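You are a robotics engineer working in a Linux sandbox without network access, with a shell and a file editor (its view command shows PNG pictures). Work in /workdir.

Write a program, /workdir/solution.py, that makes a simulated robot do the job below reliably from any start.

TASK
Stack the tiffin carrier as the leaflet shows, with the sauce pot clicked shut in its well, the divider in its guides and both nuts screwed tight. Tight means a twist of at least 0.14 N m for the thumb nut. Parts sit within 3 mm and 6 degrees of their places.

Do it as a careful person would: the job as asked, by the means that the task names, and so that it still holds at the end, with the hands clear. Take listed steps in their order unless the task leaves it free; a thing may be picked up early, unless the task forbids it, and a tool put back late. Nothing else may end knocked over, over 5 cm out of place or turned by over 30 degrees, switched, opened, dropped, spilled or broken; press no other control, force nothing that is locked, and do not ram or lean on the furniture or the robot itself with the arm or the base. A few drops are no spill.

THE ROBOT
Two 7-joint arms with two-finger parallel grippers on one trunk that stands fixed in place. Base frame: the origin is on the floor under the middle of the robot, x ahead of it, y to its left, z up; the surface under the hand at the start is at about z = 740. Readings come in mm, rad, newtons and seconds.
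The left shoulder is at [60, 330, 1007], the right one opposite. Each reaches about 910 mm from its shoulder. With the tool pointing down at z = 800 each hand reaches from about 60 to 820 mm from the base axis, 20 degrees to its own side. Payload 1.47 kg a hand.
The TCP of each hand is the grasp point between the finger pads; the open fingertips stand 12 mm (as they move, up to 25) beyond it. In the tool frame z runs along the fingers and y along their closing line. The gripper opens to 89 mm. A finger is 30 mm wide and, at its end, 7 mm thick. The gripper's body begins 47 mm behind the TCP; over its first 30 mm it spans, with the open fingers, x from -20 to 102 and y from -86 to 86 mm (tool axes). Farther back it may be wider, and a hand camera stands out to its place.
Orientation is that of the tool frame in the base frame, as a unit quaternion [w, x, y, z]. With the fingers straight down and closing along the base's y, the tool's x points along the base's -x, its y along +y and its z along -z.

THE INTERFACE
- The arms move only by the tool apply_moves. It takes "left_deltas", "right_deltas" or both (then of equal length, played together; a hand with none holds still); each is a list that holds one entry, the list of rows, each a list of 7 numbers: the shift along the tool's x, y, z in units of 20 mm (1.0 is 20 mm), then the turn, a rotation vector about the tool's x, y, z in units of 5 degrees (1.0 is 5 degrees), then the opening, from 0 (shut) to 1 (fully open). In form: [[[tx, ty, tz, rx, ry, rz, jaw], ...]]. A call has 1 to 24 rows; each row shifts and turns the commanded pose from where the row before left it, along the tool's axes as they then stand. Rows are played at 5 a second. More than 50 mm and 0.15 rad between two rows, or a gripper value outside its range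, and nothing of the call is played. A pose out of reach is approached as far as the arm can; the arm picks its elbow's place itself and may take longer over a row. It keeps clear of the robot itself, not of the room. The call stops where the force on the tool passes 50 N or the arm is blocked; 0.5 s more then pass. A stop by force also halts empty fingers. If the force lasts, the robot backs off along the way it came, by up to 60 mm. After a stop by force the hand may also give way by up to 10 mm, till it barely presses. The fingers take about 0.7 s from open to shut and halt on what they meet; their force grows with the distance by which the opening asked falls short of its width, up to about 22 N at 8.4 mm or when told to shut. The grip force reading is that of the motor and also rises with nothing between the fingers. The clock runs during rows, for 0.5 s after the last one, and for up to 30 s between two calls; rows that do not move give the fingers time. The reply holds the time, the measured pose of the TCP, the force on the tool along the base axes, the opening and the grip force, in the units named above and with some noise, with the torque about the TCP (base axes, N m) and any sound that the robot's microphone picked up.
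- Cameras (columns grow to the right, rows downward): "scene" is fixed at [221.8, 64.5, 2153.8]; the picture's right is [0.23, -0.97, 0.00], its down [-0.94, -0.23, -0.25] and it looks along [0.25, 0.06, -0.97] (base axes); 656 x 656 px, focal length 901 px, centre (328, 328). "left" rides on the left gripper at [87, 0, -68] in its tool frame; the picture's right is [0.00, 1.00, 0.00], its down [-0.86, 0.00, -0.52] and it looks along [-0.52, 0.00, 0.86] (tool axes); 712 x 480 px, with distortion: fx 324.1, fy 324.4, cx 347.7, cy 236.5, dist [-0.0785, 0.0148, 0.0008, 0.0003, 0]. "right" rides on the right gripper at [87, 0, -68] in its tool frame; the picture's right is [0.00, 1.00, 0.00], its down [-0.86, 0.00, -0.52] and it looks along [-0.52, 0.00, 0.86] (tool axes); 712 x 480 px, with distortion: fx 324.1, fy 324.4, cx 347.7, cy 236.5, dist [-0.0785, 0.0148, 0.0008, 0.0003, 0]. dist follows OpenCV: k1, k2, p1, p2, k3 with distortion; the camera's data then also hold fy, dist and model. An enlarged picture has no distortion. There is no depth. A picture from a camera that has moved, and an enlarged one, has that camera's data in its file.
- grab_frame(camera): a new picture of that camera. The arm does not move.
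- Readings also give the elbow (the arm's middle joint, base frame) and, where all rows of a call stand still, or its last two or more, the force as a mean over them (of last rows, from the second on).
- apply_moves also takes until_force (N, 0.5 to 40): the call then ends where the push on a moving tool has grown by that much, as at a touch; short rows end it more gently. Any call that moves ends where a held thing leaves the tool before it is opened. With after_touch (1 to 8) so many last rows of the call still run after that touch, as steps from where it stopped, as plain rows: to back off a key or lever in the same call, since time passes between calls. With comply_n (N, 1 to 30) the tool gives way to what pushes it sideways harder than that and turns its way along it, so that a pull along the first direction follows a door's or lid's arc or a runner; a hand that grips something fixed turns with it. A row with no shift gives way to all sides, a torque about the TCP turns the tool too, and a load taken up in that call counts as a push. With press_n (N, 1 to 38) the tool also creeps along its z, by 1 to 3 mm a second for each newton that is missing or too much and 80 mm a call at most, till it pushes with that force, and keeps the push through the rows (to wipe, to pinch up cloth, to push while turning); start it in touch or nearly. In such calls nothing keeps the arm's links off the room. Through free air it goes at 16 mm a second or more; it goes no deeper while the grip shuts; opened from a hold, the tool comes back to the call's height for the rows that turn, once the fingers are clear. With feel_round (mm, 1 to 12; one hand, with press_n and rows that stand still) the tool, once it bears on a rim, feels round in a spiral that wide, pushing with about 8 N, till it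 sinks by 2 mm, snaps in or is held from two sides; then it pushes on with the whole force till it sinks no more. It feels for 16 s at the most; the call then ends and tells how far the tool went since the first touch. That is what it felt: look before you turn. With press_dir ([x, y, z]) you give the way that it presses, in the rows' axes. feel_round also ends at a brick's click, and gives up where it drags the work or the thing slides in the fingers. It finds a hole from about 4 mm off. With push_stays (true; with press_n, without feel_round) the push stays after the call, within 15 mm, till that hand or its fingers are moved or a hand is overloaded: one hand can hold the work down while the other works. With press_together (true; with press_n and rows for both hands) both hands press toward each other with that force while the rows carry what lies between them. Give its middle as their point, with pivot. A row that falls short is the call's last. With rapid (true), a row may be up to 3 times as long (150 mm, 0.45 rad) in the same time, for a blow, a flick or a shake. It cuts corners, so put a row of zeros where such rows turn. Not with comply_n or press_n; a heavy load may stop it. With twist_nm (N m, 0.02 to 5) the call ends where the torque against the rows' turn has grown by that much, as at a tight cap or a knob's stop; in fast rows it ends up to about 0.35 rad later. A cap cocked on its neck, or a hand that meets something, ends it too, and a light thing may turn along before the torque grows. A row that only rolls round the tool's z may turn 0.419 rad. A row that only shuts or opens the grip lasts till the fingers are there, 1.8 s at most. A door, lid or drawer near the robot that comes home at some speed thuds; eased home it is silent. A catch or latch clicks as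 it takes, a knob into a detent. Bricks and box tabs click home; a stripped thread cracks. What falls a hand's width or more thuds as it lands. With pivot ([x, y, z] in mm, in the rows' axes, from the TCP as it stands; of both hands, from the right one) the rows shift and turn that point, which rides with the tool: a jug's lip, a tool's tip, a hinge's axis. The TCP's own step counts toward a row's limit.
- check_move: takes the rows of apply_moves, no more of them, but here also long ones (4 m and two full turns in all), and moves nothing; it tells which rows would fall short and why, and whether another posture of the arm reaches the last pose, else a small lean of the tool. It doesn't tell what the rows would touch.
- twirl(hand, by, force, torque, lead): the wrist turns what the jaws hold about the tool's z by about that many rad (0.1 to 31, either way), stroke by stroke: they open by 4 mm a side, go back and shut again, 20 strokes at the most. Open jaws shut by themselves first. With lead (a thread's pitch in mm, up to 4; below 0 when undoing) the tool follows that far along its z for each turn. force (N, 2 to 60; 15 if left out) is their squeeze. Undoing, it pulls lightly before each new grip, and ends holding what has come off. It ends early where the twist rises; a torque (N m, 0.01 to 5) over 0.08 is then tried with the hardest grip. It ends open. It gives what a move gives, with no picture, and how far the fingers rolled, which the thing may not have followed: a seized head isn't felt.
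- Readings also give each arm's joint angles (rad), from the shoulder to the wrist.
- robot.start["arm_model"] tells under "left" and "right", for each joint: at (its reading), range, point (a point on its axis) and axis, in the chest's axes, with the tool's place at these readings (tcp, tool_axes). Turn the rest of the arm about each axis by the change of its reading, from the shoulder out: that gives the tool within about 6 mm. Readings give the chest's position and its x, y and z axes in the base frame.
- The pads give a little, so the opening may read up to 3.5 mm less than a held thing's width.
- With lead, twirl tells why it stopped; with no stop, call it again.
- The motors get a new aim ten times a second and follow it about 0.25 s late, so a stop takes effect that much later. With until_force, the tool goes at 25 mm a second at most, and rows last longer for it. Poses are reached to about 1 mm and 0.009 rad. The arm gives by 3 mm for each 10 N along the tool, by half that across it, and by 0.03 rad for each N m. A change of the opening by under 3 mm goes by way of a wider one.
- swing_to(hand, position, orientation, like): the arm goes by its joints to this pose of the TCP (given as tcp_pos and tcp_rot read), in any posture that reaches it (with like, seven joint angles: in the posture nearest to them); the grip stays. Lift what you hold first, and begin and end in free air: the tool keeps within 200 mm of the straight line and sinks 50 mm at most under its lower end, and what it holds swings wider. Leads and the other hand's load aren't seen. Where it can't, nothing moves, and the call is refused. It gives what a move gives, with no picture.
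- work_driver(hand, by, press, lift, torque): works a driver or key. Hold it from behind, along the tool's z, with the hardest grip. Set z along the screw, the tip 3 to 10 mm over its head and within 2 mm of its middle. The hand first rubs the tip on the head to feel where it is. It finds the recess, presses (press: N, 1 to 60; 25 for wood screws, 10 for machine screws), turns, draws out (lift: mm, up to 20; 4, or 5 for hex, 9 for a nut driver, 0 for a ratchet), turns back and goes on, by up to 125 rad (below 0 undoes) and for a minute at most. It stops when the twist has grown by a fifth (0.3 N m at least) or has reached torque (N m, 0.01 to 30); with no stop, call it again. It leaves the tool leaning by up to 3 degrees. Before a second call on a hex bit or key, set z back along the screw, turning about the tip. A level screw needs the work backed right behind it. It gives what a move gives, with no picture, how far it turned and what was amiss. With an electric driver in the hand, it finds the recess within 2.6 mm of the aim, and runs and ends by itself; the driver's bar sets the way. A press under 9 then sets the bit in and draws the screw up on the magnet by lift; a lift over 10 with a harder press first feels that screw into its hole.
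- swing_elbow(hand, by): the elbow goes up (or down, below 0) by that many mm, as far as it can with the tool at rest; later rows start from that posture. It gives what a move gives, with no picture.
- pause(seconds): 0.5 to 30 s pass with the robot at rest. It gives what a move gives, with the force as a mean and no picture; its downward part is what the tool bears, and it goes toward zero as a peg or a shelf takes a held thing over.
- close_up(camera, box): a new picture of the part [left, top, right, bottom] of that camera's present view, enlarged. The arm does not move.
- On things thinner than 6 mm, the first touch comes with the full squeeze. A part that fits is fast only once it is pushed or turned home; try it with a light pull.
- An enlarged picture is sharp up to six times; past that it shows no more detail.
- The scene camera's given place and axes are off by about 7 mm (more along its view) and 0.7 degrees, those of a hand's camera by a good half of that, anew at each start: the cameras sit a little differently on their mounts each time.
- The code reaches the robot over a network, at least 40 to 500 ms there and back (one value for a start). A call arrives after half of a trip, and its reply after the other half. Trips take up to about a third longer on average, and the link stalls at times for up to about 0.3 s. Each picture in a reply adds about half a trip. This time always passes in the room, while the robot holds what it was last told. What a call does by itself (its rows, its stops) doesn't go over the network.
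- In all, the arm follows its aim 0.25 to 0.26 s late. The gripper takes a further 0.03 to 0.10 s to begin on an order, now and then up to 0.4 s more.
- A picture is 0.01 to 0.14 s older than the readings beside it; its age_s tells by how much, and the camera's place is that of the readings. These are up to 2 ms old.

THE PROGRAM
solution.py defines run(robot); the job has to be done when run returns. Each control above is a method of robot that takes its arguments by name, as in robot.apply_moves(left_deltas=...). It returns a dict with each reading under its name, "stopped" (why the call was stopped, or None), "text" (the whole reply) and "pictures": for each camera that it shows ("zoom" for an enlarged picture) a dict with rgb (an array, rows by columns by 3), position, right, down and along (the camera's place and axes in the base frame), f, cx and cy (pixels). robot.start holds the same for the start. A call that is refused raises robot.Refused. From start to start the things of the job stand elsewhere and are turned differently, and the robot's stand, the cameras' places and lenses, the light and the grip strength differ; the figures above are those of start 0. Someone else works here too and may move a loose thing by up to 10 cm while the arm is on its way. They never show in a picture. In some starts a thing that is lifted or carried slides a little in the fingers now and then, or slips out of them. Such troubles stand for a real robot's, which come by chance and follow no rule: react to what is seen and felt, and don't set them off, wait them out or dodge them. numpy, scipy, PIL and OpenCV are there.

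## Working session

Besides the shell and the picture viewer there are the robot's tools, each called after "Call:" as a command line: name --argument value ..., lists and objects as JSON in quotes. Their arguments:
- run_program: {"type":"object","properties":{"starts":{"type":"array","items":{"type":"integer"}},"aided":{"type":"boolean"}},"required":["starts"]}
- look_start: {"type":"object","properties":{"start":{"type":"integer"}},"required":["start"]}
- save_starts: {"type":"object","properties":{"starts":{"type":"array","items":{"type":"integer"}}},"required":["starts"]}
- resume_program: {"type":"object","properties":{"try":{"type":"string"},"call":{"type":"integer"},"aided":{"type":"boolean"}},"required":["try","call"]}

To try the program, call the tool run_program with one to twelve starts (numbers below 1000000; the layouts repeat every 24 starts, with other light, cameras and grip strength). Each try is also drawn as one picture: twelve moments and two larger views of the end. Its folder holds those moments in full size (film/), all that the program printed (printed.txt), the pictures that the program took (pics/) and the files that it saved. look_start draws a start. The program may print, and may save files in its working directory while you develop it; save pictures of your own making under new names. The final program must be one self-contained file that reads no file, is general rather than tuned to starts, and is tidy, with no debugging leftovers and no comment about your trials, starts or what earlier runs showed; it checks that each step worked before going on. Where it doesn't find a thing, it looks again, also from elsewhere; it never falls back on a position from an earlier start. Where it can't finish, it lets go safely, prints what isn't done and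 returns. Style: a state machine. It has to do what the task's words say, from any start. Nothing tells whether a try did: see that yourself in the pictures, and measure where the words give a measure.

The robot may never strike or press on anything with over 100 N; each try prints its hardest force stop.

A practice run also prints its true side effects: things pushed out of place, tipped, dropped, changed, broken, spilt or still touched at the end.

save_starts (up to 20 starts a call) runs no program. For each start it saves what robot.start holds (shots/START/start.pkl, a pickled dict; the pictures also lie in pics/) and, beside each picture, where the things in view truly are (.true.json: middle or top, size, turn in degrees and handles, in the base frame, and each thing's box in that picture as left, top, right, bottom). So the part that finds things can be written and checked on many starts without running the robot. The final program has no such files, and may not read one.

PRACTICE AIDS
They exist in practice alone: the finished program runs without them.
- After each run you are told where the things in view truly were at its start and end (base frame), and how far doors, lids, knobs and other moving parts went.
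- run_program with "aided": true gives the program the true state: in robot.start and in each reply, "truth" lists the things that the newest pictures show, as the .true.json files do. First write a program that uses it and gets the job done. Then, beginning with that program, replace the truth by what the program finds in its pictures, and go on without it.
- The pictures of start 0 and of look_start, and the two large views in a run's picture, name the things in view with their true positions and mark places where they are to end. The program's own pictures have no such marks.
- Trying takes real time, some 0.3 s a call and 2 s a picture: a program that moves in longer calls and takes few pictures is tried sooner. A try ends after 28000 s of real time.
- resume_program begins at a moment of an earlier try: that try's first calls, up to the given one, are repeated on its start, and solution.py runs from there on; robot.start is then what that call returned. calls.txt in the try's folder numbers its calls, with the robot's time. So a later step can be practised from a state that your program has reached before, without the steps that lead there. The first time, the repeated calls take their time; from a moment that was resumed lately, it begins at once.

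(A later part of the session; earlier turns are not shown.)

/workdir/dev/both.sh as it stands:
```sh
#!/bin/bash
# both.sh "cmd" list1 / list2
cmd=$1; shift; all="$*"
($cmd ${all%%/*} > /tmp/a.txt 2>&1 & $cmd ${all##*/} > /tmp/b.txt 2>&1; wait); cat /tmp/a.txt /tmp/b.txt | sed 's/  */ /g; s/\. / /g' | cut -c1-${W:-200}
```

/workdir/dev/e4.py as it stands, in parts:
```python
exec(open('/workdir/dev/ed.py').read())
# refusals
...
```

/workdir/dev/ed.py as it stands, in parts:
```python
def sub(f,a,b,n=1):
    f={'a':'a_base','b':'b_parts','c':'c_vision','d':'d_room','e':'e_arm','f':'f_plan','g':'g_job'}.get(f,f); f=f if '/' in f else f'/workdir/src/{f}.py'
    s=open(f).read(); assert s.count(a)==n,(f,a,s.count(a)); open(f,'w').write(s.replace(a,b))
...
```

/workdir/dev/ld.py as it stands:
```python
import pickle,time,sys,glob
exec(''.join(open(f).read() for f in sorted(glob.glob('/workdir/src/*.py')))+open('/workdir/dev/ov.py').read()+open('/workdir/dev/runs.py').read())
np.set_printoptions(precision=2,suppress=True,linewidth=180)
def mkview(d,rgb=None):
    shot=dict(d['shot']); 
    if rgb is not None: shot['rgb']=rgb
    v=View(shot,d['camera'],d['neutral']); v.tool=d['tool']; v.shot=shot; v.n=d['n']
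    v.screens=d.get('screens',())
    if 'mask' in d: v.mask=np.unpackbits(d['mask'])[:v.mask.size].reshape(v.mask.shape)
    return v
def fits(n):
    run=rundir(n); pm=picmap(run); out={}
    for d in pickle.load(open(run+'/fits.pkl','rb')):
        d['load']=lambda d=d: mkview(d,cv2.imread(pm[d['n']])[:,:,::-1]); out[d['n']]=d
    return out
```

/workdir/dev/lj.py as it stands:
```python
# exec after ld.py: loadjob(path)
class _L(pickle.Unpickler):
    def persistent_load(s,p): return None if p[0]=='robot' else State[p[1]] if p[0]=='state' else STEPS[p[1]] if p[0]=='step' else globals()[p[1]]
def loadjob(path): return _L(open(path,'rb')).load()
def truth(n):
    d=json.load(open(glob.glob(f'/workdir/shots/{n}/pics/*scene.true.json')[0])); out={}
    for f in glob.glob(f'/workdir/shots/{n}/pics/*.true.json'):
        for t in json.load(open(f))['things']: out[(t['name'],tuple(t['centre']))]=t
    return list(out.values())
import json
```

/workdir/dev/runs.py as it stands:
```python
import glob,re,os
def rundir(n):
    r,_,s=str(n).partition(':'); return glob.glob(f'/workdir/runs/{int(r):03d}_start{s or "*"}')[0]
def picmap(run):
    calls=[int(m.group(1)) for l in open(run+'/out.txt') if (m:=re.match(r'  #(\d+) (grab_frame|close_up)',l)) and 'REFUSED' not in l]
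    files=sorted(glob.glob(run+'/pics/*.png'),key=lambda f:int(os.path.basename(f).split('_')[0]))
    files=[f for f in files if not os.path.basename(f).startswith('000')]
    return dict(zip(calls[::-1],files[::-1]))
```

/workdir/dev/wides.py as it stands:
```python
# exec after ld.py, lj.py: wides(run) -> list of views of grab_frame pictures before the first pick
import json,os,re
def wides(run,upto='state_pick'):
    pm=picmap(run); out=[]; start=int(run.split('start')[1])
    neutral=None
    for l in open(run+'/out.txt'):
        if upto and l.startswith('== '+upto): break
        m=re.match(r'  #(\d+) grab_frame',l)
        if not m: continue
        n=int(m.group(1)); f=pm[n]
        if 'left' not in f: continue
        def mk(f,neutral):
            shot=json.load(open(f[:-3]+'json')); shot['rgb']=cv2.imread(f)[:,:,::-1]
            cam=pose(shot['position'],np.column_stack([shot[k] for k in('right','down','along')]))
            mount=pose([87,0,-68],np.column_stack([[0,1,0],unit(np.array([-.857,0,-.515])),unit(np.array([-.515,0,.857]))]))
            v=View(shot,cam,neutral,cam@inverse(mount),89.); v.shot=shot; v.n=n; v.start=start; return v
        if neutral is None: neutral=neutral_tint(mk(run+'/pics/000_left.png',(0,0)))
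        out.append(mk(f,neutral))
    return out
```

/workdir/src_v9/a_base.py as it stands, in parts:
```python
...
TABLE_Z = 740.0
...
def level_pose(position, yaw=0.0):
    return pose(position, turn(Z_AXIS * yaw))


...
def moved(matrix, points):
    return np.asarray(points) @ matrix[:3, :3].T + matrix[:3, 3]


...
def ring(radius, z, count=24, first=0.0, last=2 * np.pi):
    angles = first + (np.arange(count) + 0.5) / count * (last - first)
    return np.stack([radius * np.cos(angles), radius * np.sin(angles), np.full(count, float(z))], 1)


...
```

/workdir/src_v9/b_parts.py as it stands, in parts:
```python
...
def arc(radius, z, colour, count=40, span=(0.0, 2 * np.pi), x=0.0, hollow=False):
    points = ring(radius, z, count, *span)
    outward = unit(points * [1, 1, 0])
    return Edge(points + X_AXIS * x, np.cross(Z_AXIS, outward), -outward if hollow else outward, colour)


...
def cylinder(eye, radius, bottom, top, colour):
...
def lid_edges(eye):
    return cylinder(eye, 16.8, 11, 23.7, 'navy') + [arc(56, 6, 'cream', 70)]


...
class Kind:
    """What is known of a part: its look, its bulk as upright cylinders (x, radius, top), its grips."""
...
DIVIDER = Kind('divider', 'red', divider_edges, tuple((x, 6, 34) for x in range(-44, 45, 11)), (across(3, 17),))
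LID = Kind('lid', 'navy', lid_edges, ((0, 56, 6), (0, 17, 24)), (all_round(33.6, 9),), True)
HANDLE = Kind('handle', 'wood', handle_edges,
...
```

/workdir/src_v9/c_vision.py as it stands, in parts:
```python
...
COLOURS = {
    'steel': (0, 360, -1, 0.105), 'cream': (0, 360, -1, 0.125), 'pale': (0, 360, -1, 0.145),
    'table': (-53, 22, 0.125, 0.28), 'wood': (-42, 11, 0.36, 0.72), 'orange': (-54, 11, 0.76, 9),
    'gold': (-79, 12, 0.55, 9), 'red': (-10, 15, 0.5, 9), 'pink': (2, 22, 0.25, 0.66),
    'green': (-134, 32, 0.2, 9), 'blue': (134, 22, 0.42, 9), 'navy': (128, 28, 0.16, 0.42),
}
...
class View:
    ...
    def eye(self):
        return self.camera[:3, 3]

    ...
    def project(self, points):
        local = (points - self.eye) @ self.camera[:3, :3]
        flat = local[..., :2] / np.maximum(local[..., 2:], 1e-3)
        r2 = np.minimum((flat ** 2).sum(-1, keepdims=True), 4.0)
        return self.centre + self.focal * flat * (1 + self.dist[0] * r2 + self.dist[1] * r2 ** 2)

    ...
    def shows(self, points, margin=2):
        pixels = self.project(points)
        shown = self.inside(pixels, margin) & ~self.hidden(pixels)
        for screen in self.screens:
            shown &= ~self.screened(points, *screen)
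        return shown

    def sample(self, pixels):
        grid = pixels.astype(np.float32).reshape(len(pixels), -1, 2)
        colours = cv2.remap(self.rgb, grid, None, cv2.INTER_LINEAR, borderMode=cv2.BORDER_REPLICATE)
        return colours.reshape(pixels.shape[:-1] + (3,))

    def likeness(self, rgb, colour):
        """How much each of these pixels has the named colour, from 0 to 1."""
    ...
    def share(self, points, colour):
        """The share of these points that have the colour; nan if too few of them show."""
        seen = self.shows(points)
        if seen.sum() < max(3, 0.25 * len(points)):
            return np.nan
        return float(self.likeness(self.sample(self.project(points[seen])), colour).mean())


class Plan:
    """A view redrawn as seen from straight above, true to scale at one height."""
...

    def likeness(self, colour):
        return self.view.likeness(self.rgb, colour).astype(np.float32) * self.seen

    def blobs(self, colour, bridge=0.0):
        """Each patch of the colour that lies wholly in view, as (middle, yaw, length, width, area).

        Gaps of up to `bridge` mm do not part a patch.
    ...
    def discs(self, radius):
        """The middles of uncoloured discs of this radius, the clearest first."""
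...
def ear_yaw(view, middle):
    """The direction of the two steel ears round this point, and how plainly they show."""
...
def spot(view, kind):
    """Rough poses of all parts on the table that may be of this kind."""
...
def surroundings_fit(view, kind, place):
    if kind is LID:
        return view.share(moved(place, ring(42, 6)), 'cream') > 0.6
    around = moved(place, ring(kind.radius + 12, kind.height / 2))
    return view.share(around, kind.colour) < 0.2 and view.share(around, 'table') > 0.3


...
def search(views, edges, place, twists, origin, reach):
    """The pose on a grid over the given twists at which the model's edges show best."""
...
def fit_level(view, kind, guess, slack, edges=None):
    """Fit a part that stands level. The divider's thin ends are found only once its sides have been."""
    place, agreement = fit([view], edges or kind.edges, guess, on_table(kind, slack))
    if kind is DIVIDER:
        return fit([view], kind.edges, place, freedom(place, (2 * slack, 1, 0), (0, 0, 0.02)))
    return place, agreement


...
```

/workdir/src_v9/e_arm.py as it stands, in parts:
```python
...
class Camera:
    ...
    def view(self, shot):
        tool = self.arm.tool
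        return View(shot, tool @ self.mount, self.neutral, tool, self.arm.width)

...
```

View /workdir/dev/o2.png

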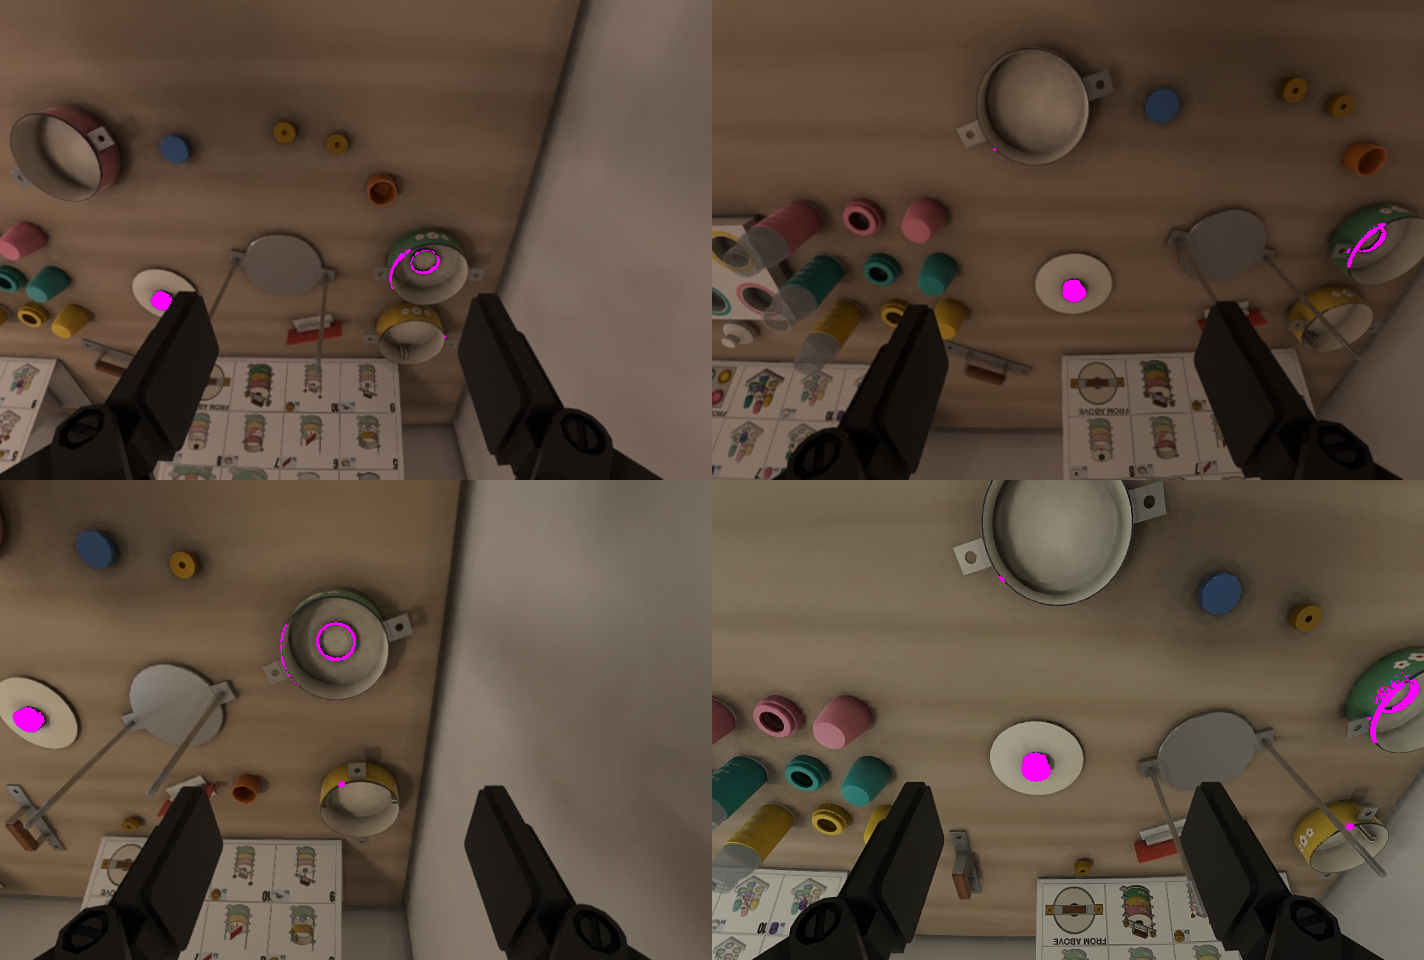

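```bash
cd /workdir && grep -n "\.colour" src/*.py; cat src/g_job.py
```

```text
src/c_vision.py:179:    shares = np.nan_to_num([view.share(wall, kind.colour) for kind in TINS])
src/c_vision.py:225:    for middle, yaw, length, width, area in Plan(view, floor + z).blobs(kind.colour, 15 if kind is DIVIDER else 0):
src/c_vision.py:237:    return view.share(around, kind.colour) < 0.2 and view.share(around, 'table') > 0.3
src/c_vision.py:266:        colours = np.concatenate([[g.colour] * len(g.points) for g in groups])
src/c_vision.py:388:    for middle, yaw, *_ in Plan(view, TABLE_Z + 12, 0.5).blobs(kind.colour):


# ------------------------------------------------------------------------------- state machine

STATIONS = [np.array([x, y, TABLE_Z])
            for x, y in ((620, 330), (520, 60), (700, -85), (740, 180), (400, 330), (400, -60))]
TRIES_PER_STEP = 9
STROKES_PER_TRY = 30
HALF_STROKE = 1.2
# Twists in N m: where a nut begins to bear, what it is tightened to, and the least that will do.
TWIST_SNUG, TWIST_AIM, TWIST_LEAST = 0.15, 0.23, 0.17


class State(Enum):
    SURVEY = auto()
    CALIBRATE = auto()
    FIND_CARRIER = auto()
    FIND_PART = auto()
    PICK = auto()
    SET_DOWN = auto()
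    ALIGN = auto()
    ENTER = auto()
    SEAT = auto()
    SCREW = auto()
    TIGHTEN = auto()
    CHECK = auto()
    RETAKE = auto()
    RECOVER = auto()
    GIVE_UP = auto()
    FINISH = auto()
    DONE = auto()


class Job:
    """The state machine. Each state is a method that returns the next state."""

    def __init__(self, robot):
        self.room = Room()
        self.readings = Readings(robot.start)
        self.left, self.right = (Arm(robot, side, self.readings, self.room) for side in ('left', 'right'))
        self.arm = self.left
        self.sighted = {}
        self.stacked = []
        self.failed = []
        self.frame = self.place = self.pick = self.spot = self.mouth = self.seat = self.released = None
        self.troubles = self.set_downs = 0
        self.state = State.SURVEY

    @property
    def step(self):
        return STEPS[len(self.stacked)]

    def run(self):
        while self.state is not State.DONE:
            try:
                self.state = getattr(self, 'state_' + self.state.name.lower())()
            except Trouble as trouble:
                print(f'{self.state.name}: {trouble}')
                self.state = self.after(trouble)
        for step in STEPS[len(self.stacked):]:
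            print(f'Not done: the {step.kind.name}')

    def after(self, trouble):
        """The state to go on with when the present one has run into trouble."""
        self.troubles += 1
        if self.state in (State.PICK, State.SET_DOWN):
            self.failed.append((self.place if self.state is State.PICK else self.spot) @ self.pick.on_part)
        if self.state in (State.GIVE_UP, State.FINISH):
            return State(self.state.value + 1)
        return State.GIVE_UP if self.troubles >= TRIES_PER_STEP else trouble.remedy or State.RECOVER

    def step_done(self, place):
        self.stacked.append((self.step.kind, place))
        self.set_frame(self.frame)
        self.troubles, self.set_downs, self.failed = 0, 0, []

    def use(self, arm):
        if arm is not self.arm:
            self.arm.park()
            self.arm = arm

    # ---- looking

    def look_down(self, point, distance=380):
        for view in self.arm.looks(point, distance):
            self.room.note([view], (point, 0.6 * distance))
            return view
        raise Trouble(f'the hand cannot look at {np.round(point)}')

    def measure(self, kind, guess, slack, edges=None, screens=(), any_way=False):
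        """The exact pose of a part near `guess`, or None if it isn't there; with `any_way` it may have tipped over."""
        camera = self.arm.camera
        view = self.arm.past_load(camera.of(edges or kind.edges, guess, slack + 4))
        view.screens = screens
        place, agreement = fit_level(view, kind, guess, slack, edges)
        rough = place
        if not camera.calibrated:
            rough, rough_agreement = fit_roughly(view, kind, place, slack)
            agreement = max(agreement, rough_agreement)
        # From above, a tin has much the outline of the bare frame.
        if kind is FRAME and not self.stacked and clarity(view, lambda eye: post_edges(eye, 70), rough) < 0.75:
            return None
        if any_way and kind in TIPPED and agreement < 0.85:
            fits = [(place, agreement), *fit_tipped(view, kind)]
            place, agreement = max(fits, key=lambda entry: entry[1] * clarity(view, kind.edges, entry[0]))
        return place if agreement > 0.55 else None

    def sight(self, view, kind):
        """Rough poses of what may be this part, where the hand can have a closer look."""
        roughs = spot_carrier(view, self.stacked) if kind is FRAME and self.stacked else spot(view, kind)
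        return [rough for rough in roughs if (kind is FRAME or self.room.is_open_table(rough[:3, 3]))
                and next(self.arm.viewpoints(rough[:3, 3]), None) is not None]

    def identify(self, tin):
        """Which tin stands at this pose. They differ by their outsides, which show only from aslant."""
        for view in itertools.islice(self.arm.looks(tin[:3, 3], leans=ASLANT), 3):
            kind = tin_colour(view, tin)
            if kind is not None:
                return kind
        return None

    def locate(self, kind, edges=None):
        """Look where a part was last seen, then all over the table; return its pose and the view."""
        others = []
        for point in [*self.sighted[kind], *STATIONS]:
            view = self.look_down(point)
            for rough in sorted(self.sight(view, kind), key=lambda place: np.linalg.norm(place[:3, 3] - point)):
                if any(np.linalg.norm(rough[:3, 3] - other) < 30 for other in others):
                    continue
                if np.linalg.norm(rough[:3, 3] - point) > 40:
                    point, view = rough[:3, 3], self.look_down(rough[:3, 3])
                place = self.measure(kind, rough, 10, edges, any_way=True)
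                if place is None:
                    continue
                found = self.identify(place) if kind in TINS else kind
                if found is not None:
                    self.note_sighting(found, place[:3, 3])
                if found is kind:
                    return place, view
                others.append(place[:3, 3])
                self.forget_sighting(kind, place[:3, 3])
        raise Trouble(f'the {kind.name} is nowhere to be seen')

    def forget_sighting(self, kind, point):
        self.sighted[kind] = [other for other in self.sighted[kind] if np.linalg.norm(other - point) > 30]

    def note_sighting(self, kind, point):
        self.forget_sighting(kind, point)
        self.sighted[kind].insert(0, point)

    # ---- the carrier

    def place_of(self, kind):
        return next(place for other, place in self.stacked if other is kind)

    @property
    def top_tin(self):
        return [place for kind, place in self.stacked if kind in TINS][-1]

    @property
    def screens(self):
        """The posts and the wall of the top tin, which may hide some of a part."""
        posts = [(*moved(self.frame, [x, 0, 0])[:2], POST_RADIUS + 1, TABLE_Z + POST_TOP + 1)
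                 for x in (-POST_X, POST_X)]
        if not self.stacked:
            return posts
        return [*posts, (*self.top_tin[:2, 3], TIN_INSIDE - 1, self.top_tin[2, 3] + TIN_HEIGHT + 1)]

    def set_frame(self, frame):
        """Take over a new pose of the frame; what is stacked on it has moved along."""
        if self.stacked:
            frame = level_pose(frame[:3, 3], yaw_of(self.frame) + wrap(yaw_of(frame) - yaw_of(self.frame), np.pi))
            self.stacked = [(kind, frame @ inverse(self.frame) @ place) for kind, place in self.stacked]
        self.frame = frame
        self.sighted[FRAME] = [frame[:3, 3]]
        self.room.set_carrier(frame, self.stacked)

    def posts(self, eye):
        """The edges of the posts that bear no nut, where they stand out of the stack."""
        tops = [place[2, 3] - TABLE_Z + (BAR_TOP if kind is HANDLE else TIN_HEIGHT + 4)
                for kind, place in self.stacked if kind in (*TINS, HANDLE)]
        bare = [step.x for step in STEPS[len(self.stacked):] if step.kind is NUT]
        return post_edges(eye, max([28, *tops]) + 2, bare)

    def carrier_edges(self, eye):
        """The edges that show best from above: the top rim, and the ears or the handle's bar."""
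        if not self.stacked:
            return frame_edges(eye)
        kinds, z = [kind for kind, _ in self.stacked], self.top_tin[2, 3] - TABLE_Z
        rim = arc(56, LID_Z + 6, 'cream', 70) if LID in kinds else arc(TIN_INSIDE, z + TIN_HEIGHT, 'cream', 80)
        size = (42, 81, 12, HANDLE_Z + BAR_TOP) if HANDLE in kinds else (61, 80, 11, z + EAR_TOP)
        return [rim, *lug(-1, *size, holed=False), *lug(1, *size, holed=False)]

    def guide(self):
        """The model and the pose of the thing that leads this step's part to its seat."""
        step = self.step
        if step.guide is not FRAME:
            return step.guide.edges, self.place_of(step.guide)
        if step.kind is NUT:
            return (lambda eye: post_edges(eye, NUT_Z + 2, [step.x])), self.frame
        return self.posts, self.frame

    # ---- the part in the fingers

    def take_hold(self, kind, place):
        """Measure how the fingers hold a part while it still stands on the table."""
        view = self.arm.camera.of(kind.edges, place, 8)
        place, agreement = fit_level(view, kind, place, 4)
        if agreement < 0.45:
            raise Trouble(f'the {kind.name} does not sit in the fingers as planned')
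        hold = inverse(view.tool) @ place
        self.arm.load = Load(kind, hold, read_hold(view, kind, hold, 1)[0], self.arm.width)

    def check_hold(self):
        """Look whether the part has slid in the fingers, and take that over; returns whether it shows.

        The camera sees the divider edge on, which tells too little.
        """
        arm, load = self.arm, self.arm.load
        arm.rest()
        arm.expect_load()
        if load.kind is DIVIDER:
            return True
        view = arm.camera.of(load.kind.edges, arm.tool @ load.seen, 10)
        view.screens = self.screens
        seen, agreement = follow_hold(view, load.kind, load.seen)
        if seen is not load.seen:
            load.hold, load.seen = seen @ inverse(load.seen) @ load.hold, seen
        return agreement > 0.45

    def ease_down(self, place, height, leeway, force):
        """Lower the part slowly to a height over a place, and rub it free where it catches.

        Returns whether it has come within `leeway` of that height.
        """
        for radius in (1.5, 2.5, 2.5, None):
            self.arm.lower(self.over(place, height), 1, force, comply_n=2)
            if self.height_over(place) < height + leeway:
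                return True
            if radius:
                self.arm.rub(radius, 2)
        return False

    def let_go(self, spare):
        arm = self.arm
        arm.grip(arm.load.width + spare)
        self.released, arm.load = arm.load, None
        arm.glide(arm.aim @ pose((0, 0, -45)), step=12)

    def choose_spot(self):
        """Choose where the part is to be set down; returns whether there is such a spot."""
        kind = self.step.kind
        self.spot = self.place if kind is DIVIDER else free_place(self.pick, self.left, kind, self.place, self.failed)
        return self.spot is not None

    def set_down(self, spot):
        arm, kind = self.arm, self.arm.load.kind
        arm.travel(self.over(spot, 60))
        self.check_hold()
        early = arm.lower(self.over(spot, 22 if kind is DIVIDER else 8), 5, 5)
        # A part that has slid far down in the fingers stands on the table already at that touch.
        if (not early or self.check_hold()) and not self.ease_down(spot, -5, 14, 2.5):
            raise Trouble(f'something stands where the {kind.name} is to be set down')
        self.note_sighting(kind, spot[:3, 3])
        self.let_go(PICK_SPARE)

    def withdraw(self):
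        """Take the hand up and away: with its load if it still has one, else open."""
        arm = self.arm
        arm.rest()
        if not arm.holds_load:
            arm.load = None
            arm.grip(max(arm.opening, arm.width + RELEASE))
        elif arm.tool[2, 3] < CRUISE_Z - 40:
            arm.lower(raised(arm.tool, min(CRUISE_Z - 40 - arm.tool[2, 3], 150)), 5, 10, comply_n=2)
        arm.rise()

    def over(self, place, height):
        """The tool's pose that holds its load so high over a place."""
        return raised(place, height) @ inverse(self.arm.load.hold)

    def height_over(self, place):
        return (self.arm.tool @ self.arm.load.hold)[2, 3] - place[2, 3]

    def find_nut(self, height, slack):
        """The pose of the nut under the open fingers, expected so high over its seat."""
        guess = raised(self.seat, height)
        view = self.arm.camera.of(nut_edges, guess, slack + 8)
        nut, agreement = fit([view], nut_edges, guess, freedom(np.eye(3), (slack, slack, 5)))
        if agreement < 0.6:
            raise Trouble('the nut is not seen on its post', None if self.state is State.RETAKE else State.RETAKE)
        self.seat = shifted(self.seat, (nut - guess)[:3, 3] * [1, 1, 0])
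        return nut

    def free_nut(self, height):
        """Open the fingers just off the nut, expected so high over its seat; returns its pose."""
        self.arm.grip(self.released.width + 6)
        return self.find_nut(max(height, 0), 3)

    # ---- states

    def state_survey(self):
        self.room.find_wall(self.left.camera.view(self.left.camera.shot))
        self.right.park()
        self.left.park()
        views = [self.look_down(point, 400) for point in STATIONS[:3]]
        self.room.find_leaflet(views)
        self.room.note(views)
        for kind in {FRAME, *(step.kind for step in STEPS)}:
            roughs = [(view, rough) for view in views for rough in self.sight(view, kind)]
            if kind in TINS:
                roughs = [(view, rough) for view, rough in roughs if tin_colour(view, rough)] or roughs
            self.sighted[kind] = likeliest([rough[:3, 3] for _, rough in roughs])
        self.set_frame(self.locate(FRAME)[0])
        return State.CALIBRATE

    def state_calibrate(self):
        for arm, kind in ((self.left, GREEN_TIN), (self.right, PINK_TIN)):
            if not arm.camera.calibrated:
                self.use(self.left)
                tin = self.locate(kind)[0]
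                self.use(arm)
                arm.calibrate_camera(tin)
        return State.FIND_CARRIER

    def state_find_carrier(self):
        self.use(self.left)
        self.set_frame(self.locate(FRAME, self.carrier_edges)[0])
        return State.FIND_PART if self.arm.load is None else State.ALIGN

    def state_find_part(self):
        self.use(self.left)
        kind = self.step.kind
        self.place, view = self.locate(kind)
        if view.share(moved(self.frame, ring(50, 0)), 'table') > 0.3:
            raise Trouble('the carrier has been moved')
        self.room.clear(kind, self.place, view)
        for self.pick in picks(self.left, self.right, kind, self.place, self.failed):
            if not self.pick.relayed:
                return State.PICK
            if self.choose_spot():
                self.room.clear(kind, self.place, self.look_down(self.spot[:3, 3]))
                if self.choose_spot():
                    return State.PICK
        raise Trouble(f'the {kind.name} is out of reach')

    def state_pick(self):
        arm, pick, kind = self.pick.arm, self.pick, self.step.kind
        self.use(arm)
        arm.grip(pick.opening)
        arm.travel(pick.hover(self.place))
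        place = self.measure(kind, self.place, 4)
        if place is None:
            raise Trouble(f'the {kind.name} is no longer where it was')
        self.place, tool = place, place @ pick.on_part
        arm.glide(tool @ pose((0, 0, -35)), step=15)
        if arm.lower(tool, 5, 6) or not alike(arm.tool, tool, 6, 4 * DEG):
            raise Trouble(f'the fingers met something beside the {kind.name}')
        arm.grip(0)
        if not -4 < arm.width - pick.grip.width < 2 + 30 * tilt_of(pick.tip) or arm.width < 1:
            raise Trouble(f'the fingers closed to {arm.width} mm on the {kind.name}')
        self.take_hold(kind, place @ pick.tip)
        self.forget_sighting(kind, place[:3, 3])
        arm.glide(shifted(arm.aim, 25 * (place @ pick.tip @ inverse(place))[:3, 2]), step=8)
        return State.SET_DOWN if pick.relayed else State.ALIGN

    def state_set_down(self):
        self.set_down(self.spot)
        self.set_downs += 1
        return State.FIND_PART if self.set_downs < TRIES_PER_STEP else State.GIVE_UP

    def state_align(self):
        arm, step = self.arm, self.step
        edges, guide = self.guide()
        seat = best_seat(arm, step, guide)
        first, *others = lookouts(arm, over_posts(seat, arm.load), edges, guide)
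        arm.travel(first)
        if not self.check_hold():
            raise Trouble(f'the {step.kind.name} hangs askew in the fingers')
        views = [arm.past_load(arm.camera.of(edges, guide, 8))]
        for tool in others:
            arm.glide(tool)
            views.append(arm.past_load(arm.camera.of(edges, guide, 8)))
        freedoms = freedom(np.eye(3), (3, 3, 0)) if step.kind is NUT else on_table(step.guide, 3)
        guide, agreement = fit(views, edges, guide, freedoms)
        if agreement < 0.4:
            raise Trouble(f'the {step.guide.name} is not where it was', State.FIND_CARRIER)
        if step.guide is FRAME:
            self.set_frame(guide)
        self.mouth = min(seats(step, guide), key=lambda other: abs(wrap(yaw_of(other) - yaw_of(seat))))
        self.seat = self.mouth
        if step.nests:
            below, agreement = fit(views, tin_edges, self.place_of(step.nests), on_table(step.nests, 2))
            offset = (below[:3, 3] - self.mouth[:3, 3]) * [1, 1, 0]
            if agreement > 0.5:
                self.seat = shifted(self.mouth, offset / max(1, np.linalg.norm(offset)))
        arm.glide(over_posts(self.mouth, arm.load))
        return State.ENTER

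    def state_enter(self):
        """Bring the part into its guide and down to a little over its seat."""
        arm, step = self.arm, self.step
        arm.glide(self.over(self.mouth, min(step.entry + 25, POST_TOP + 14 - step.z)),
                  self.over(self.mouth, step.entry + 8), step=15)
        self.check_hold()
        if step.entry < 12:
            return State.SEAT
        arm.glide(self.over(self.mouth, step.entry + 4), step=4)
        entered = self.ease_down(self.mouth, step.entry - 7, 4, step.push)
        self.check_hold()
        highest = self.height_over(self.mouth) + step.kind.radius * tilt_of(arm.tool @ arm.load.hold)
        if not entered or highest > step.entry - 2:
            raise Trouble(f'the {step.kind.name} does not find its way in')
        lowest, leeway = (THREAD_RUN - 4, 7) if step.kind is NUT else (8, step.leeway)
        if not self.ease_down(self.mouth, lowest, leeway, step.push):
            raise Trouble(f'the {step.kind.name} sticks on its way down')
        return State.SCREW if step.kind is NUT else State.SEAT

    def state_seat(self):
        """Push the part home, and let go of it only when it is there."""
        arm, step = self.arm, self.step
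        snaps = self.readings.snaps
        for radius in (None, 1.5, None, 2.5):
            if radius:
                arm.rub(radius, 2)
            else:
                arm.lower(self.over(self.seat, max(self.height_over(self.seat), 6)), 1, 3)
            arm.lower(self.over(self.seat, -6 - step.push / 2), 1, step.push)
            self.check_hold()
            if self.readings.snaps > snaps or -3 - step.leeway < self.height_over(self.seat) < step.leeway:
                self.let_go(RELEASE)
                return State.CHECK
        raise Trouble(f'the {step.kind.name} does not come to rest on its seat')

    def state_screw(self):
        """Turn the nut down its thread, stroke by stroke, till it bears on the handle's bar.

        Short strokes keep the elbow in, and a small opening keeps the fingers off the handle.
        """
        arm = self.arm
        height, middle, jams = self.height_over(self.seat), arm.aim, 0
        self.released, arm.load = arm.load, None
        for _ in range(STROKES_PER_TRY):
            stiff = arm.roll(middle, HALF_STROKE, 0.14, twist_nm=TWIST_SNUG)
            jammed = stiff and height > 2
            if jammed:
                arm.roll(middle, -HALF_STROKE, 0.14)
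            nut = self.free_nut(height - 0.3)
            height, jams = nut[2, 3] - self.seat[2, 3], jams + jammed
            if jams > 3:
                raise Trouble('the nut jams on its thread', State.RETAKE)
            sunk = (arm.tool @ self.released.hold)[2, 3] - nut[2, 3]
            if sunk > 1:
                arm.glide(raised(arm.aim, -sunk))
            arm.roll(middle, -HALF_STROKE, 0.4)
            arm.grip(0)
            if abs(arm.width - self.released.width) > 3:
                raise Trouble('the fingers have missed the nut', State.RETAKE)
            if stiff and not jammed:
                return State.TIGHTEN
        raise Trouble('the nut does not come down its thread', State.RETAKE)

    def state_tighten(self):
        """Turn the nut on in small steps, feeling the twist after each, so that the carrier stays put."""
        arm, start, twist = self.arm, self.arm.aim, 0.0
        for angle in np.arange(1, 17) * 0.08:
            arm.roll(start, angle, 0.05)
            twist = max(twist, arm.twist())
            if twist > TWIST_AIM:
                break
        nut = self.free_nut(0)
        if twist < TWIST_LEAST:
            raise Trouble(f'the nut has taken a twist of only {twist:.2f} N m', State.RETAKE)
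        arm.glide(arm.aim @ pose((0, 0, -45)), step=12)
        self.step_done(nut)
        return State.FIND_CARRIER if len(self.stacked) < len(STEPS) else State.FINISH

    def state_check(self):
        """Look whether the part sits in its seat now that the fingers are off it."""
        arm, kind = self.arm, self.step.kind
        arm.glide(raised(arm.tool, 25), step=15)
        elsewhere = itertools.islice(arm.looks(self.seat[:3, 3], 300), 2)
        while True:
            place = self.measure(kind, self.seat, 3, screens=self.screens)
            if place is not None and np.linalg.norm(place[:3, 3] - self.seat[:3, 3]) < 2.5:
                self.step_done(place)
                return State.FIND_PART
            if next(elsewhere, None) is None:
                raise Trouble(f'the {kind.name} does not sit in its seat', State.RETAKE)

    def state_retake(self):
        """Take a part again that has not come to rest in its seat."""
        arm, load, is_nut = self.arm, self.released, self.step.kind is NUT
        arm.grip(load.width + RELEASE)
        arm.travel(raised(self.seat, 35) @ inverse(load.hold))
        place = self.find_nut(THREAD_RUN / 2, 10) if is_nut else self.seat
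        arm.lower(place @ inverse(load.hold), 3, 4)
        arm.grip(0)
        arm.load = load
        self.check_hold()
        return State.SCREW if is_nut else State.SEAT

    def state_recover(self):
        """Get the hand free, so that the step can begin anew."""
        self.withdraw()
        load = self.arm.load
        if self.frame is None:
            return State.SURVEY
        if load is None:
            return State.FIND_CARRIER if self.right.camera.calibrated else State.CALIBRATE
        if not self.pick.relayed and self.troubles % 2 and self.check_hold():
            return State.FIND_CARRIER
        if not self.choose_spot():
            raise Trouble(f'there is no free spot to set the {load.kind.name} down')
        return State.SET_DOWN

    def state_give_up(self):
        """Put what the hand holds back where it was taken from."""
        self.withdraw()
        if self.arm.load is not None:
            self.set_down(self.place)
        return State.FINISH

    def state_finish(self):
        arm = self.arm
        if arm.holds_load:
            arm.lower(raised(arm.tool, TABLE_Z - arm.tool[2, 3]), 5, 3)
            self.let_go(RELEASE)
        arm.load = None
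        arm.park()
        return State.DONE


def run(robot):
    Job(robot).run()
```

```bash
cd /workdir && cat dev/ed.py; cat > dev/lid3.py <<'E'
exec(open('/workdir/dev/ld.py').read()+open('/workdir/dev/lj.py').read()+open('/workdir/dev/wides.py').read())
def bright(v,pts):
    seen=v.shows(pts)
    return np.median(v.sample(v.project(pts[seen])).mean(-1)) if seen.sum()>=3 else np.nan
rows=[]
for s in map(int,sys.argv[1:]):
    run=f'/workdir/runs/030_start{s}'
    lid=np.array([t for t in truth(s%24) if t['name'].endswith('lid')][0]['centre'][:2]+[TABLE_Z])
    n=0;miss=[];T=[];Fa=[]
    for v in wides(run,None):
        if v.eye[2]<950 or v.n>520 or (s in (141,142) and v.n>412): continue
        vis=v.shows(lid+ring(50,6)).mean()
        hit=False
        for m in Plan(v,TABLE_Z+6).discs(56):
            p=level_pose([*m[:2],TABLE_Z],0)
            r=bright(v,moved(p,ring(8,18,12)))/bright(v,moved(p,ring(42,6)))
            e=np.linalg.norm(m[:2]-lid[:2])
            if e<30: hit=True; T.append((r,e,ear_yaw(v,m)[1]))
            else: Fa.append((round(float(r),2),v.n,m[:2].round().tolist()))
        if vis>0.85:
            n+=1
            if not hit: miss.append(v.n)
    T=np.array(T)
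    print(s,'views',n,'miss',miss,'ratio',np.nanmin(T[:,0]).round(2),np.nanmax(T[:,0]).round(2),'err',T[:,1].max().round(),'false',sorted(f for f in Fa if f[0]==f[0])[:4])
E
dev/both.sh "python3 dev/lid3.py" 123 125 127 129 132 135 / 136 139 141 142 144 146
```

```text
def sub(f,a,b,n=1):
    f={'a':'a_base','b':'b_parts','c':'c_vision','d':'d_room','e':'e_arm','f':'f_plan','g':'g_job'}.get(f,f); f=f if '/' in f else f'/workdir/src/{f}.py'
    s=open(f).read(); assert s.count(a)==n,(f,a,s.count(a)); open(f,'w').write(s.replace(a,b))
def between_marks(f,a,b,new):
    f={'a':'a_base','b':'b_parts','c':'c_vision','d':'d_room','e':'e_arm','f':'f_plan','g':'g_job'}.get(f,f); f=f if '/' in f else f'/workdir/src/{f}.py'
    s=open(f).read(); assert s.count(a)==1,(a,s.count(a)); i=s.index(a); j=s.index(b,i+1) if b else len(s); open(f,'w').write(s[:i]+new+s[j:])
123 views 28 miss [] ratio 0.23 0.55 err 13.0 false [(0.37, 6, [884.0, -51.0]), (0.39, 418, [885.0, -52.0]), (0.41, 269, [886.0, -52.0]), (0.41, 496, [886.0, -52.0])]
125 views 28 miss [] ratio 0.31 0.38 err 10.0 false [(0.5, 58, [900.0, 167.0]), (0.5, 367, [604.0, 74.0]), (0.56, 350, [628.0, 89.0]), (0.56, 356, [908.0, 50.0])]
127 views 28 miss [] ratio 0.28 0.4 err 4.0 false [(0.49, 7, [892.0, 14.0]), (0.49, 389, [612.0, 182.0]), (0.52, 294, [628.0, 250.0]), (0.55, 159, [432.0, -84.0])]
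129 views 26 miss [] ratio 0.31 0.42 err 10.0 false [(0.34, 474, [867.0, -58.0]), (0.34, 513, [867.0, -58.0]), (0.35, 435, [867.0, -58.0]), (0.49, 379, [572.0, 100.0])]
132 views 31 miss [] ratio 0.31 1.34 err 25.0 false [(0.52, 18, [901.0, 168.0]), (0.52, 98, [900.0, 167.0]), (0.53, 248, [888.0, 104.0]), (0.53, 415, [900.0, 168.0])]
135 views 32 miss [] ratio 0.3 1.26 err 26.0 false [(0.62, 108, [420.0, -36.0]), (0.62, 164, [424.0, -46.0]), (0.63, 293, [902.0, 355.0]), (0.65, 23, [420.0, -40.0])]
136 views 30 miss [] ratio 0.29 0.61 err 27.0 false [(0.52, 388, [620.0, 37.0]), (0.54, 427, [620.0, 36.0]), (0.54, 466, [620.0, 36.0]), (0.54, 505, [620.0, 36.0])]
139 views 31 miss [] ratio 0.3 0.44 err 16.0 false [(0.32, 197, [908.0, 63.0]), (0.46, 325, [616.0, 203.0]), (0.54, 63, [536.0, 14.0]), (0.55, 111, [524.0, 28.0])]
141 views 11 miss [] ratio 0.24 0.43 err 19.0 false [(0.45, 363, [542.0, 126.0]), (0.5, 88, [892.0, 26.0]), (0.51, 363, [890.0, 26.0]), (0.57, 363, [600.0, -106.0])]
142 views 14 miss [] ratio 0.3 1.0 err 26.0 false [(0.57, 199, [582.0, 166.0]), (0.6, 386, [535.0, 50.0]), (0.66, 66, [372.0, -126.0]), (0.67, 391, [602.0, 138.0])]
144 views 32 miss [] ratio 0.3 0.39 err 5.0 false [(0.49, 101, [810.0, 338.0]), (0.51, 25, [811.0, 336.0]), (0.54, 55, [922.0, -48.0]), (0.54, 357, [922.0, -48.0])]
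146 views 39 miss [] ratio 0.31 0.75 err 25.0 false [(0.48, 469, [648.0, 59.0]), (0.5, 240, [636.0, 164.0]), (0.5, 494, [648.0, 62.0]), (0.53, 418, [648.0, 62.0])]
```

```bash
cd /workdir && python3 - <<'E'
exec(open('/workdir/dev/ed.py').read())
sub('c',"'blue': (134, 22, 0.42, 9), 'navy': (128, 28, 0.16, 0.42),","'blue': (134, 22, 0.42, 9),")
sub('b',"cylinder(eye, 16.8, 11, 23.7, 'navy')","cylinder(eye, 16.8, 11, 23.7, 'any')")
sub('b',"Kind('lid', 'navy',","Kind('lid', 'dark',")
sub('c','''    def likeness(self, colour):
        return self.view.likeness''','''    def likeness(self, colour):
        """How much each cell has the colour. A small patch of any hue is 'dark' if all round it is much lighter."""
        if colour == 'dark':
            light = self.rgb.mean(-1)
            return (light < 0.5 * ndimage.grey_closing(light, int(55 / self.cell))) * self.seen
        return self.view.likeness''')
E
cat > dev/lid4.py <<'E'
exec(open('/workdir/dev/ld.py').read()+open('/workdir/dev/lj.py').read()+open('/workdir/dev/wides.py').read())
for s in map(int,sys.argv[1:]):
    run=f'/workdir/runs/030_start{s}'
    lid=np.array([t for t in truth(s%24) if t['name'].endswith('lid')][0]['centre'][:2]+[TABLE_Z])
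    n=0;miss=[];T=[];Fa=[]
    for v in wides(run,None):
        if v.eye[2]<950 or v.n>520 or (s in (141,142) and v.n>412): continue
        vis=v.shows(lid+ring(50,6)).mean()
        hit=False
        for p in spot(v,LID):
            e=np.linalg.norm(p[:2,3]-lid[:2])
            if e<30: hit=True; T.append(e)
            else: Fa.append((v.n,p[:2,3].round().tolist()))
        if vis>0.7:
            n+=1
            if not hit: miss.append(v.n)
    print(s,'views',n,'miss',miss,'err',np.round([np.median(T),max(T)]),'false',Fa[:5],len(Fa))
E
dev/both.sh "python3 dev/lid4.py" 123 125 127 129 132 135 / 136 139 141 142 144 146
```

```text
123 views 32 miss [104, 158, 479] err [ 5 10.] false [(6, [868.0, 64.0]), (197, [631.0, 150.0]), (234, [857.0, 63.0]), (269, [615.0, 159.0]), (472, [898.0, 62.0])] 5
125 views 32 miss [64, 334] err [ 6 10.] false [(200, [634.0, 143.0]), (238, [932.0, 134.0]), (289, [890.0, 157.0]), (426, [926.0, 159.0]), (465, [925.0, 159.0])] 6
127 views 33 miss [223, 460, 501] err [3 5.] false [(223, [618.0, 240.0]), (346, [924.0, 112.0]), (460, [924.0, 124.0]), (501, [924.0, 123.0])] 4
129 views 29 miss [] err [5 9.] false [(220, [577.0, 179.0]), (337, [852.0, 64.0]), (489, [888.0, 54.0])] 3
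132 views 35 miss [24, 104] err [5 7.] false [(203, [630.0, 118.0]), (293, [536.0, 111.0])] 2
135 views 33 miss [293] err [4 7.] false [(204, [638.0, 155.0]), (242, [889.0, 115.0]), (398, [975.0, 475.0]), (437, [933.0, 119.0]), (437, [973.0, 474.0])] 9
136 views 33 miss [] err [4 6.] false [(203, [653.0, 144.0]), (403, [933.0, 35.0]), (442, [933.0, 35.0]), (481, [933.0, 35.0]), (520, [932.0, 35.0])] 5
139 views 35 miss [] err [ 3 10.] false [(197, [602.0, 265.0]), (197, [612.0, 239.0]), (396, [927.0, 193.0]), (435, [926.0, 193.0]), (513, [926.0, 193.0])] 5
141 views 15 miss [] err [ 4 13.] false [(221, [596.0, 134.0]), (259, [871.0, 104.0])] 2
142 views 14 miss [] err [ 8 11.] false [(30, [693.0, 479.0]), (199, [595.0, 162.0]), (290, [877.0, 130.0])] 3
144 views 32 miss [] err [3 8.] false [(264, [883.0, 44.0]), (317, [933.0, 56.0]), (422, [929.0, 40.0]), (461, [929.0, 40.0]), (500, [929.0, 40.0])] 5
146 views 45 miss [7, 23, 240, 418, 444, 469, 494, 520] err [ 7 13.] false [(155, [938.0, 83.0]), (203, [946.0, 78.0]), (240, [628.0, 161.0]), (280, [895.0, 90.0]), (427, [940.0, 95.0])] 8
```

```bash
cd /workdir && cat > dev/lid5.py <<'E'
exec(open('/workdir/dev/ld.py').read()+open('/workdir/dev/lj.py').read()+open('/workdir/dev/wides.py').read())
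tiles=[]
for s,ns in {123:[104,158,479],125:[64,334],127:[223,460],132:[24,104],135:[293],146:[7,418]}.items():
    run=f'/workdir/runs/030_start{s}'
    lid=np.array([t for t in truth(s%24) if t['name'].endswith('lid')][0]['centre'][:2]+[TABLE_Z])
    for v in wides(run,None):
        if v.n not in ns: continue
        P=Plan(v,TABLE_Z+15)
        for middle,yaw,length,width,area in P.blobs('dark'):
            if np.linalg.norm(middle[:2]-lid[:2])<40: print(s,v.n,round(length),round(width),round(area/length/width,2),round(v.share(moved(level_pose([*middle[:2],TABLE_Z],0),ring(42,6)),'cream'),2))
        i,j=np.unravel_index(np.linalg.norm(P.points[...,:2]-lid[:2],axis=-1).argmin(),P.seen.shape)
        a=np.pad(P.rgb,((60,60),(60,60),(0,0)))[i+10:i+110,j+10:j+110]; m=np.pad(P.likeness('dark'),60)[i+10:i+110,j+10:j+110]
        b=a.copy(); b[m>0]=(255,0,255)
        tiles.append(cv2.resize(np.vstack([a,b]),None,fx=1.6,fy=1.6))
cv2.imwrite('/workdir/dev/o.png',np.hstack(tiles)[:,:,::-1].astype(np.uint8))
E
python3 dev/lid5.py; grep -n "def is_open_table" -A12 src/d_room.py
```

```text
123 158 88 34 0.5 1.0
123 479 10 10 0.76 0.76
132 24 96 34 0.49 0.9
132 104 95 34 0.49 0.93
146 7 84 38 0.55 0.79
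146 418 78 41 0.54 0.96
80:    def is_open_table(self, point):
81-        """Whether a loose part could stand here."""
82-        x, y = point[:2]
83-        return (self._lookup(self.gap_to_tall, x, y) > 0 and y < self.wall_y
84-                and all(np.hypot(x - px, y - py) > radius for px, py, radius, _ in self.pillars))
85-
86-    def clear(self, kind, place, view):
87-        """Forget the patch that this part covers in the view, so that the fingers may go there."""
88-        margin = 24.0 if kind is DIVIDER else 9.0
89-        for x, radius, top in kind.bulk:
90-            for z in (0, top / 2, top):
91-                middle = moved(place, [x, 0, z])
92-                scale = (view.eye[2] - TABLE_Z) / (view.eye[2] - middle[2])
```

View /workdir/dev/o.png

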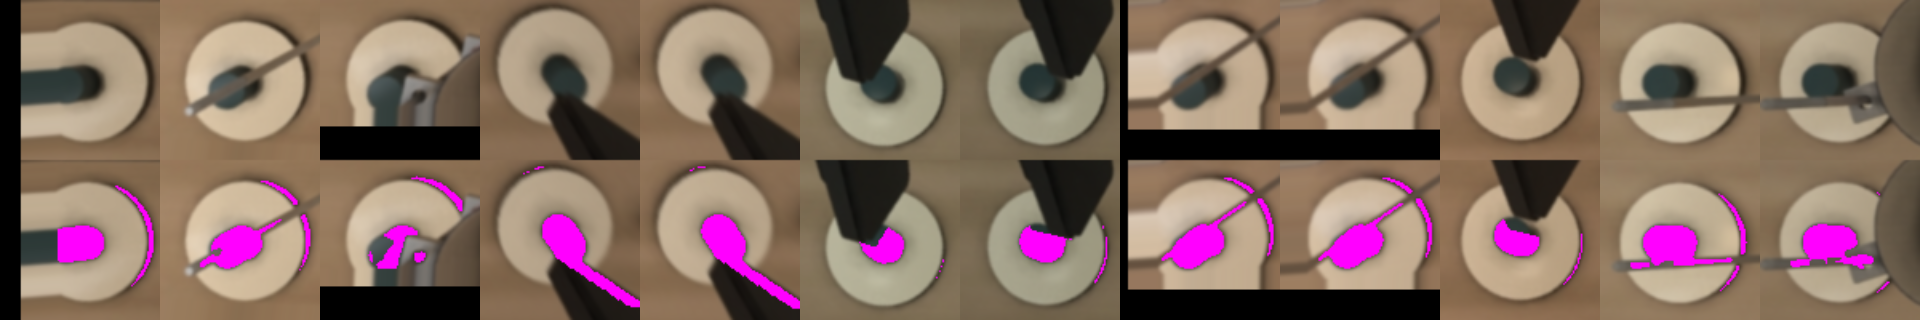

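```bash
cd /workdir && python3 - <<'E'
exec(open('/workdir/dev/ed.py').read())
sub('c','''            return (light < 0.5 * ndimage.grey_closing(light, int(55 / self.cell))) * self.seen
''','''            dark = light < 0.55 * ndimage.grey_closing(light, int(55 / self.cell))
            return ndimage.grey_opening(dark, int(15 / self.cell)) * self.seen
''')
sub('c','''        return view.share(moved(place, ring(42, 6)), 'cream') > 0.6
''','''        on_it, beside = (view.share(moved(place, ring(radius, 6)), 'cream') for radius in (42, 68))
        return on_it > 0.6 and beside < on_it - 0.35
''')
E
dev/both.sh "python3 dev/lid4.py" 123 125 127 129 132 135 / 136 139 141 142 144 146
```

```text
123 views 32 miss [104, 479] err [ 5 10.] false [] 0
125 views 32 miss [64, 334] err [ 6 10.] false [(200, [636.0, 143.0])] 1
127 views 33 miss [223, 460, 501] err [2 5.] false [(223, [618.0, 240.0]), (229, [622.0, 241.0]), (256, [622.0, 241.0])] 3
129 views 29 miss [] err [4 9.] false [] 0
132 views 35 miss [] err [5 6.] false [] 0
135 views 33 miss [293] err [4 8.] false [] 0
136 views 33 miss [] err [5 6.] false [] 0
139 views 35 miss [] err [3 9.] false [] 0
141 views 15 miss [] err [ 4 13.] false [] 0
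142 views 14 miss [] err [ 8 10.] false [] 0
144 views 32 miss [] err [4 8.] false [] 0
146 views 45 miss [23, 240] err [ 7 13.] false [] 0
```

```bash
cd /workdir && cat > dev/lid6.py <<'E'
exec(open('/workdir/dev/ld.py').read()+open('/workdir/dev/lj.py').read())
COLOURS['teal']=(168,28,.16,.42)
def teal(eye): return cylinder(eye, 16.8, 11, 23.7, 'teal') + [arc(56, 6, 'cream', 70)]
rng=np.random.default_rng(0)
for s in (141,142):
    for l in open(f'/workdir/runs/030_start{s}/out.txt'):
        if 'fit_level lid_edges' in l:
            import re
            n=int(re.search(r'#(\d+)',l).group(1)); p=np.array(re.search(r'at \[(.*?)\]',l).group(1).split(),float)
            v=fits(f'30:{s}')[n]['load'](); out=[]
            for e in (teal,lid_edges):
                r=[fit_level(v,LID,level_pose(p+[*rng.uniform(-3,3,2),0],0),4,e) for _ in range(6)]
                P=np.array([a[:3,3]-p for a,_ in r]); out.append((P.mean(0)[:2],P.std(0).max().round(2),round(np.mean([a for _,a in r]),2)))
            print(s,n,p,*out[0],'|',*out[1])
E
python3 dev/lid6.py; for d in runs/030_start*; do echo $d; awk '/^  #[0-9]+/{n=$1} /^!!/{print n,$0}' $d/out.txt | grep -v 'slid\|lid is nowhere' | cut -c1-150 | head -12; done
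```

```text
141 414 [750.81 -48.34 740.  ] [ 0. -0.] 0.0 1.0 | [ 0. -0.] 0.0 1.0
141 427 [750.86 -48.61 740.  ] [0. 0.] 0.0 0.93 | [0. 0.] 0.0 0.93
141 432 [751.76 -49.13 740.  ] [ 0. -0.] 0.0 0.82 | [ 0.   -0.01] 0.0 0.83
141 483 [580.78 -60.14 740.  ] [0. 0.] 0.0 0.97 | [0. 0.] 0.0 0.97
141 489 [581.02 -60.16 740.  ] [-0.  0.] 0.0 0.86 | [-0.  0.] 0.0 0.86
141 494 [580.93 -60.1  740.  ] [ 0.   -0.01] 0.0 0.8 | [-0.   -0.01] 0.0 0.82
141 514 [581.07 130.65 871.  ] [-0.01  0.  ] 0.0 0.9 | [-0.01  0.  ] 0.0 0.9
142 416 [636.17 -54.07 740.  ] [-0.  0.] 0.0 0.99 | [-0.  0.] 0.0 0.99
142 422 [636.73 -53.93 740.  ] [-0.  0.] 0.0 0.88 | [-0.  0.] 0.0 0.89
142 427 [636.73 -53.92 740.  ] [-0.   -0.01] 0.01 0.79 | [ 0.02 -0.01] 0.0 0.8
142 447 [590.13 159.49 871.  ] [ 0.   -0.01] 0.0 0.92 | [ 0.01 -0.  ] 0.0 0.94
runs/030_start123
#253 !! TROUBLE state_align the left hand was stopped: stopped in row 9 (left hand): the held thing left the tool; the commanded pose is now the measu
runs/030_start125
#342 !! TROUBLE state_pick the fingers met something beside the pink tin
runs/030_start127
#166 !! TROUBLE state_pick the sauce pot is no longer where it was
runs/030_start129
runs/030_start132
runs/030_start135
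runs/030_start136
runs/030_start139
runs/030_start141
runs/030_start142
#503 !! TROUBLE state_align the left arm was stopped: stopped (left hand): the held thing left the tool; the commanded pose is now the measured one
runs/030_start144
runs/030_start146
#161 !! TROUBLE state_pick the sauce pot is no longer where it was
```

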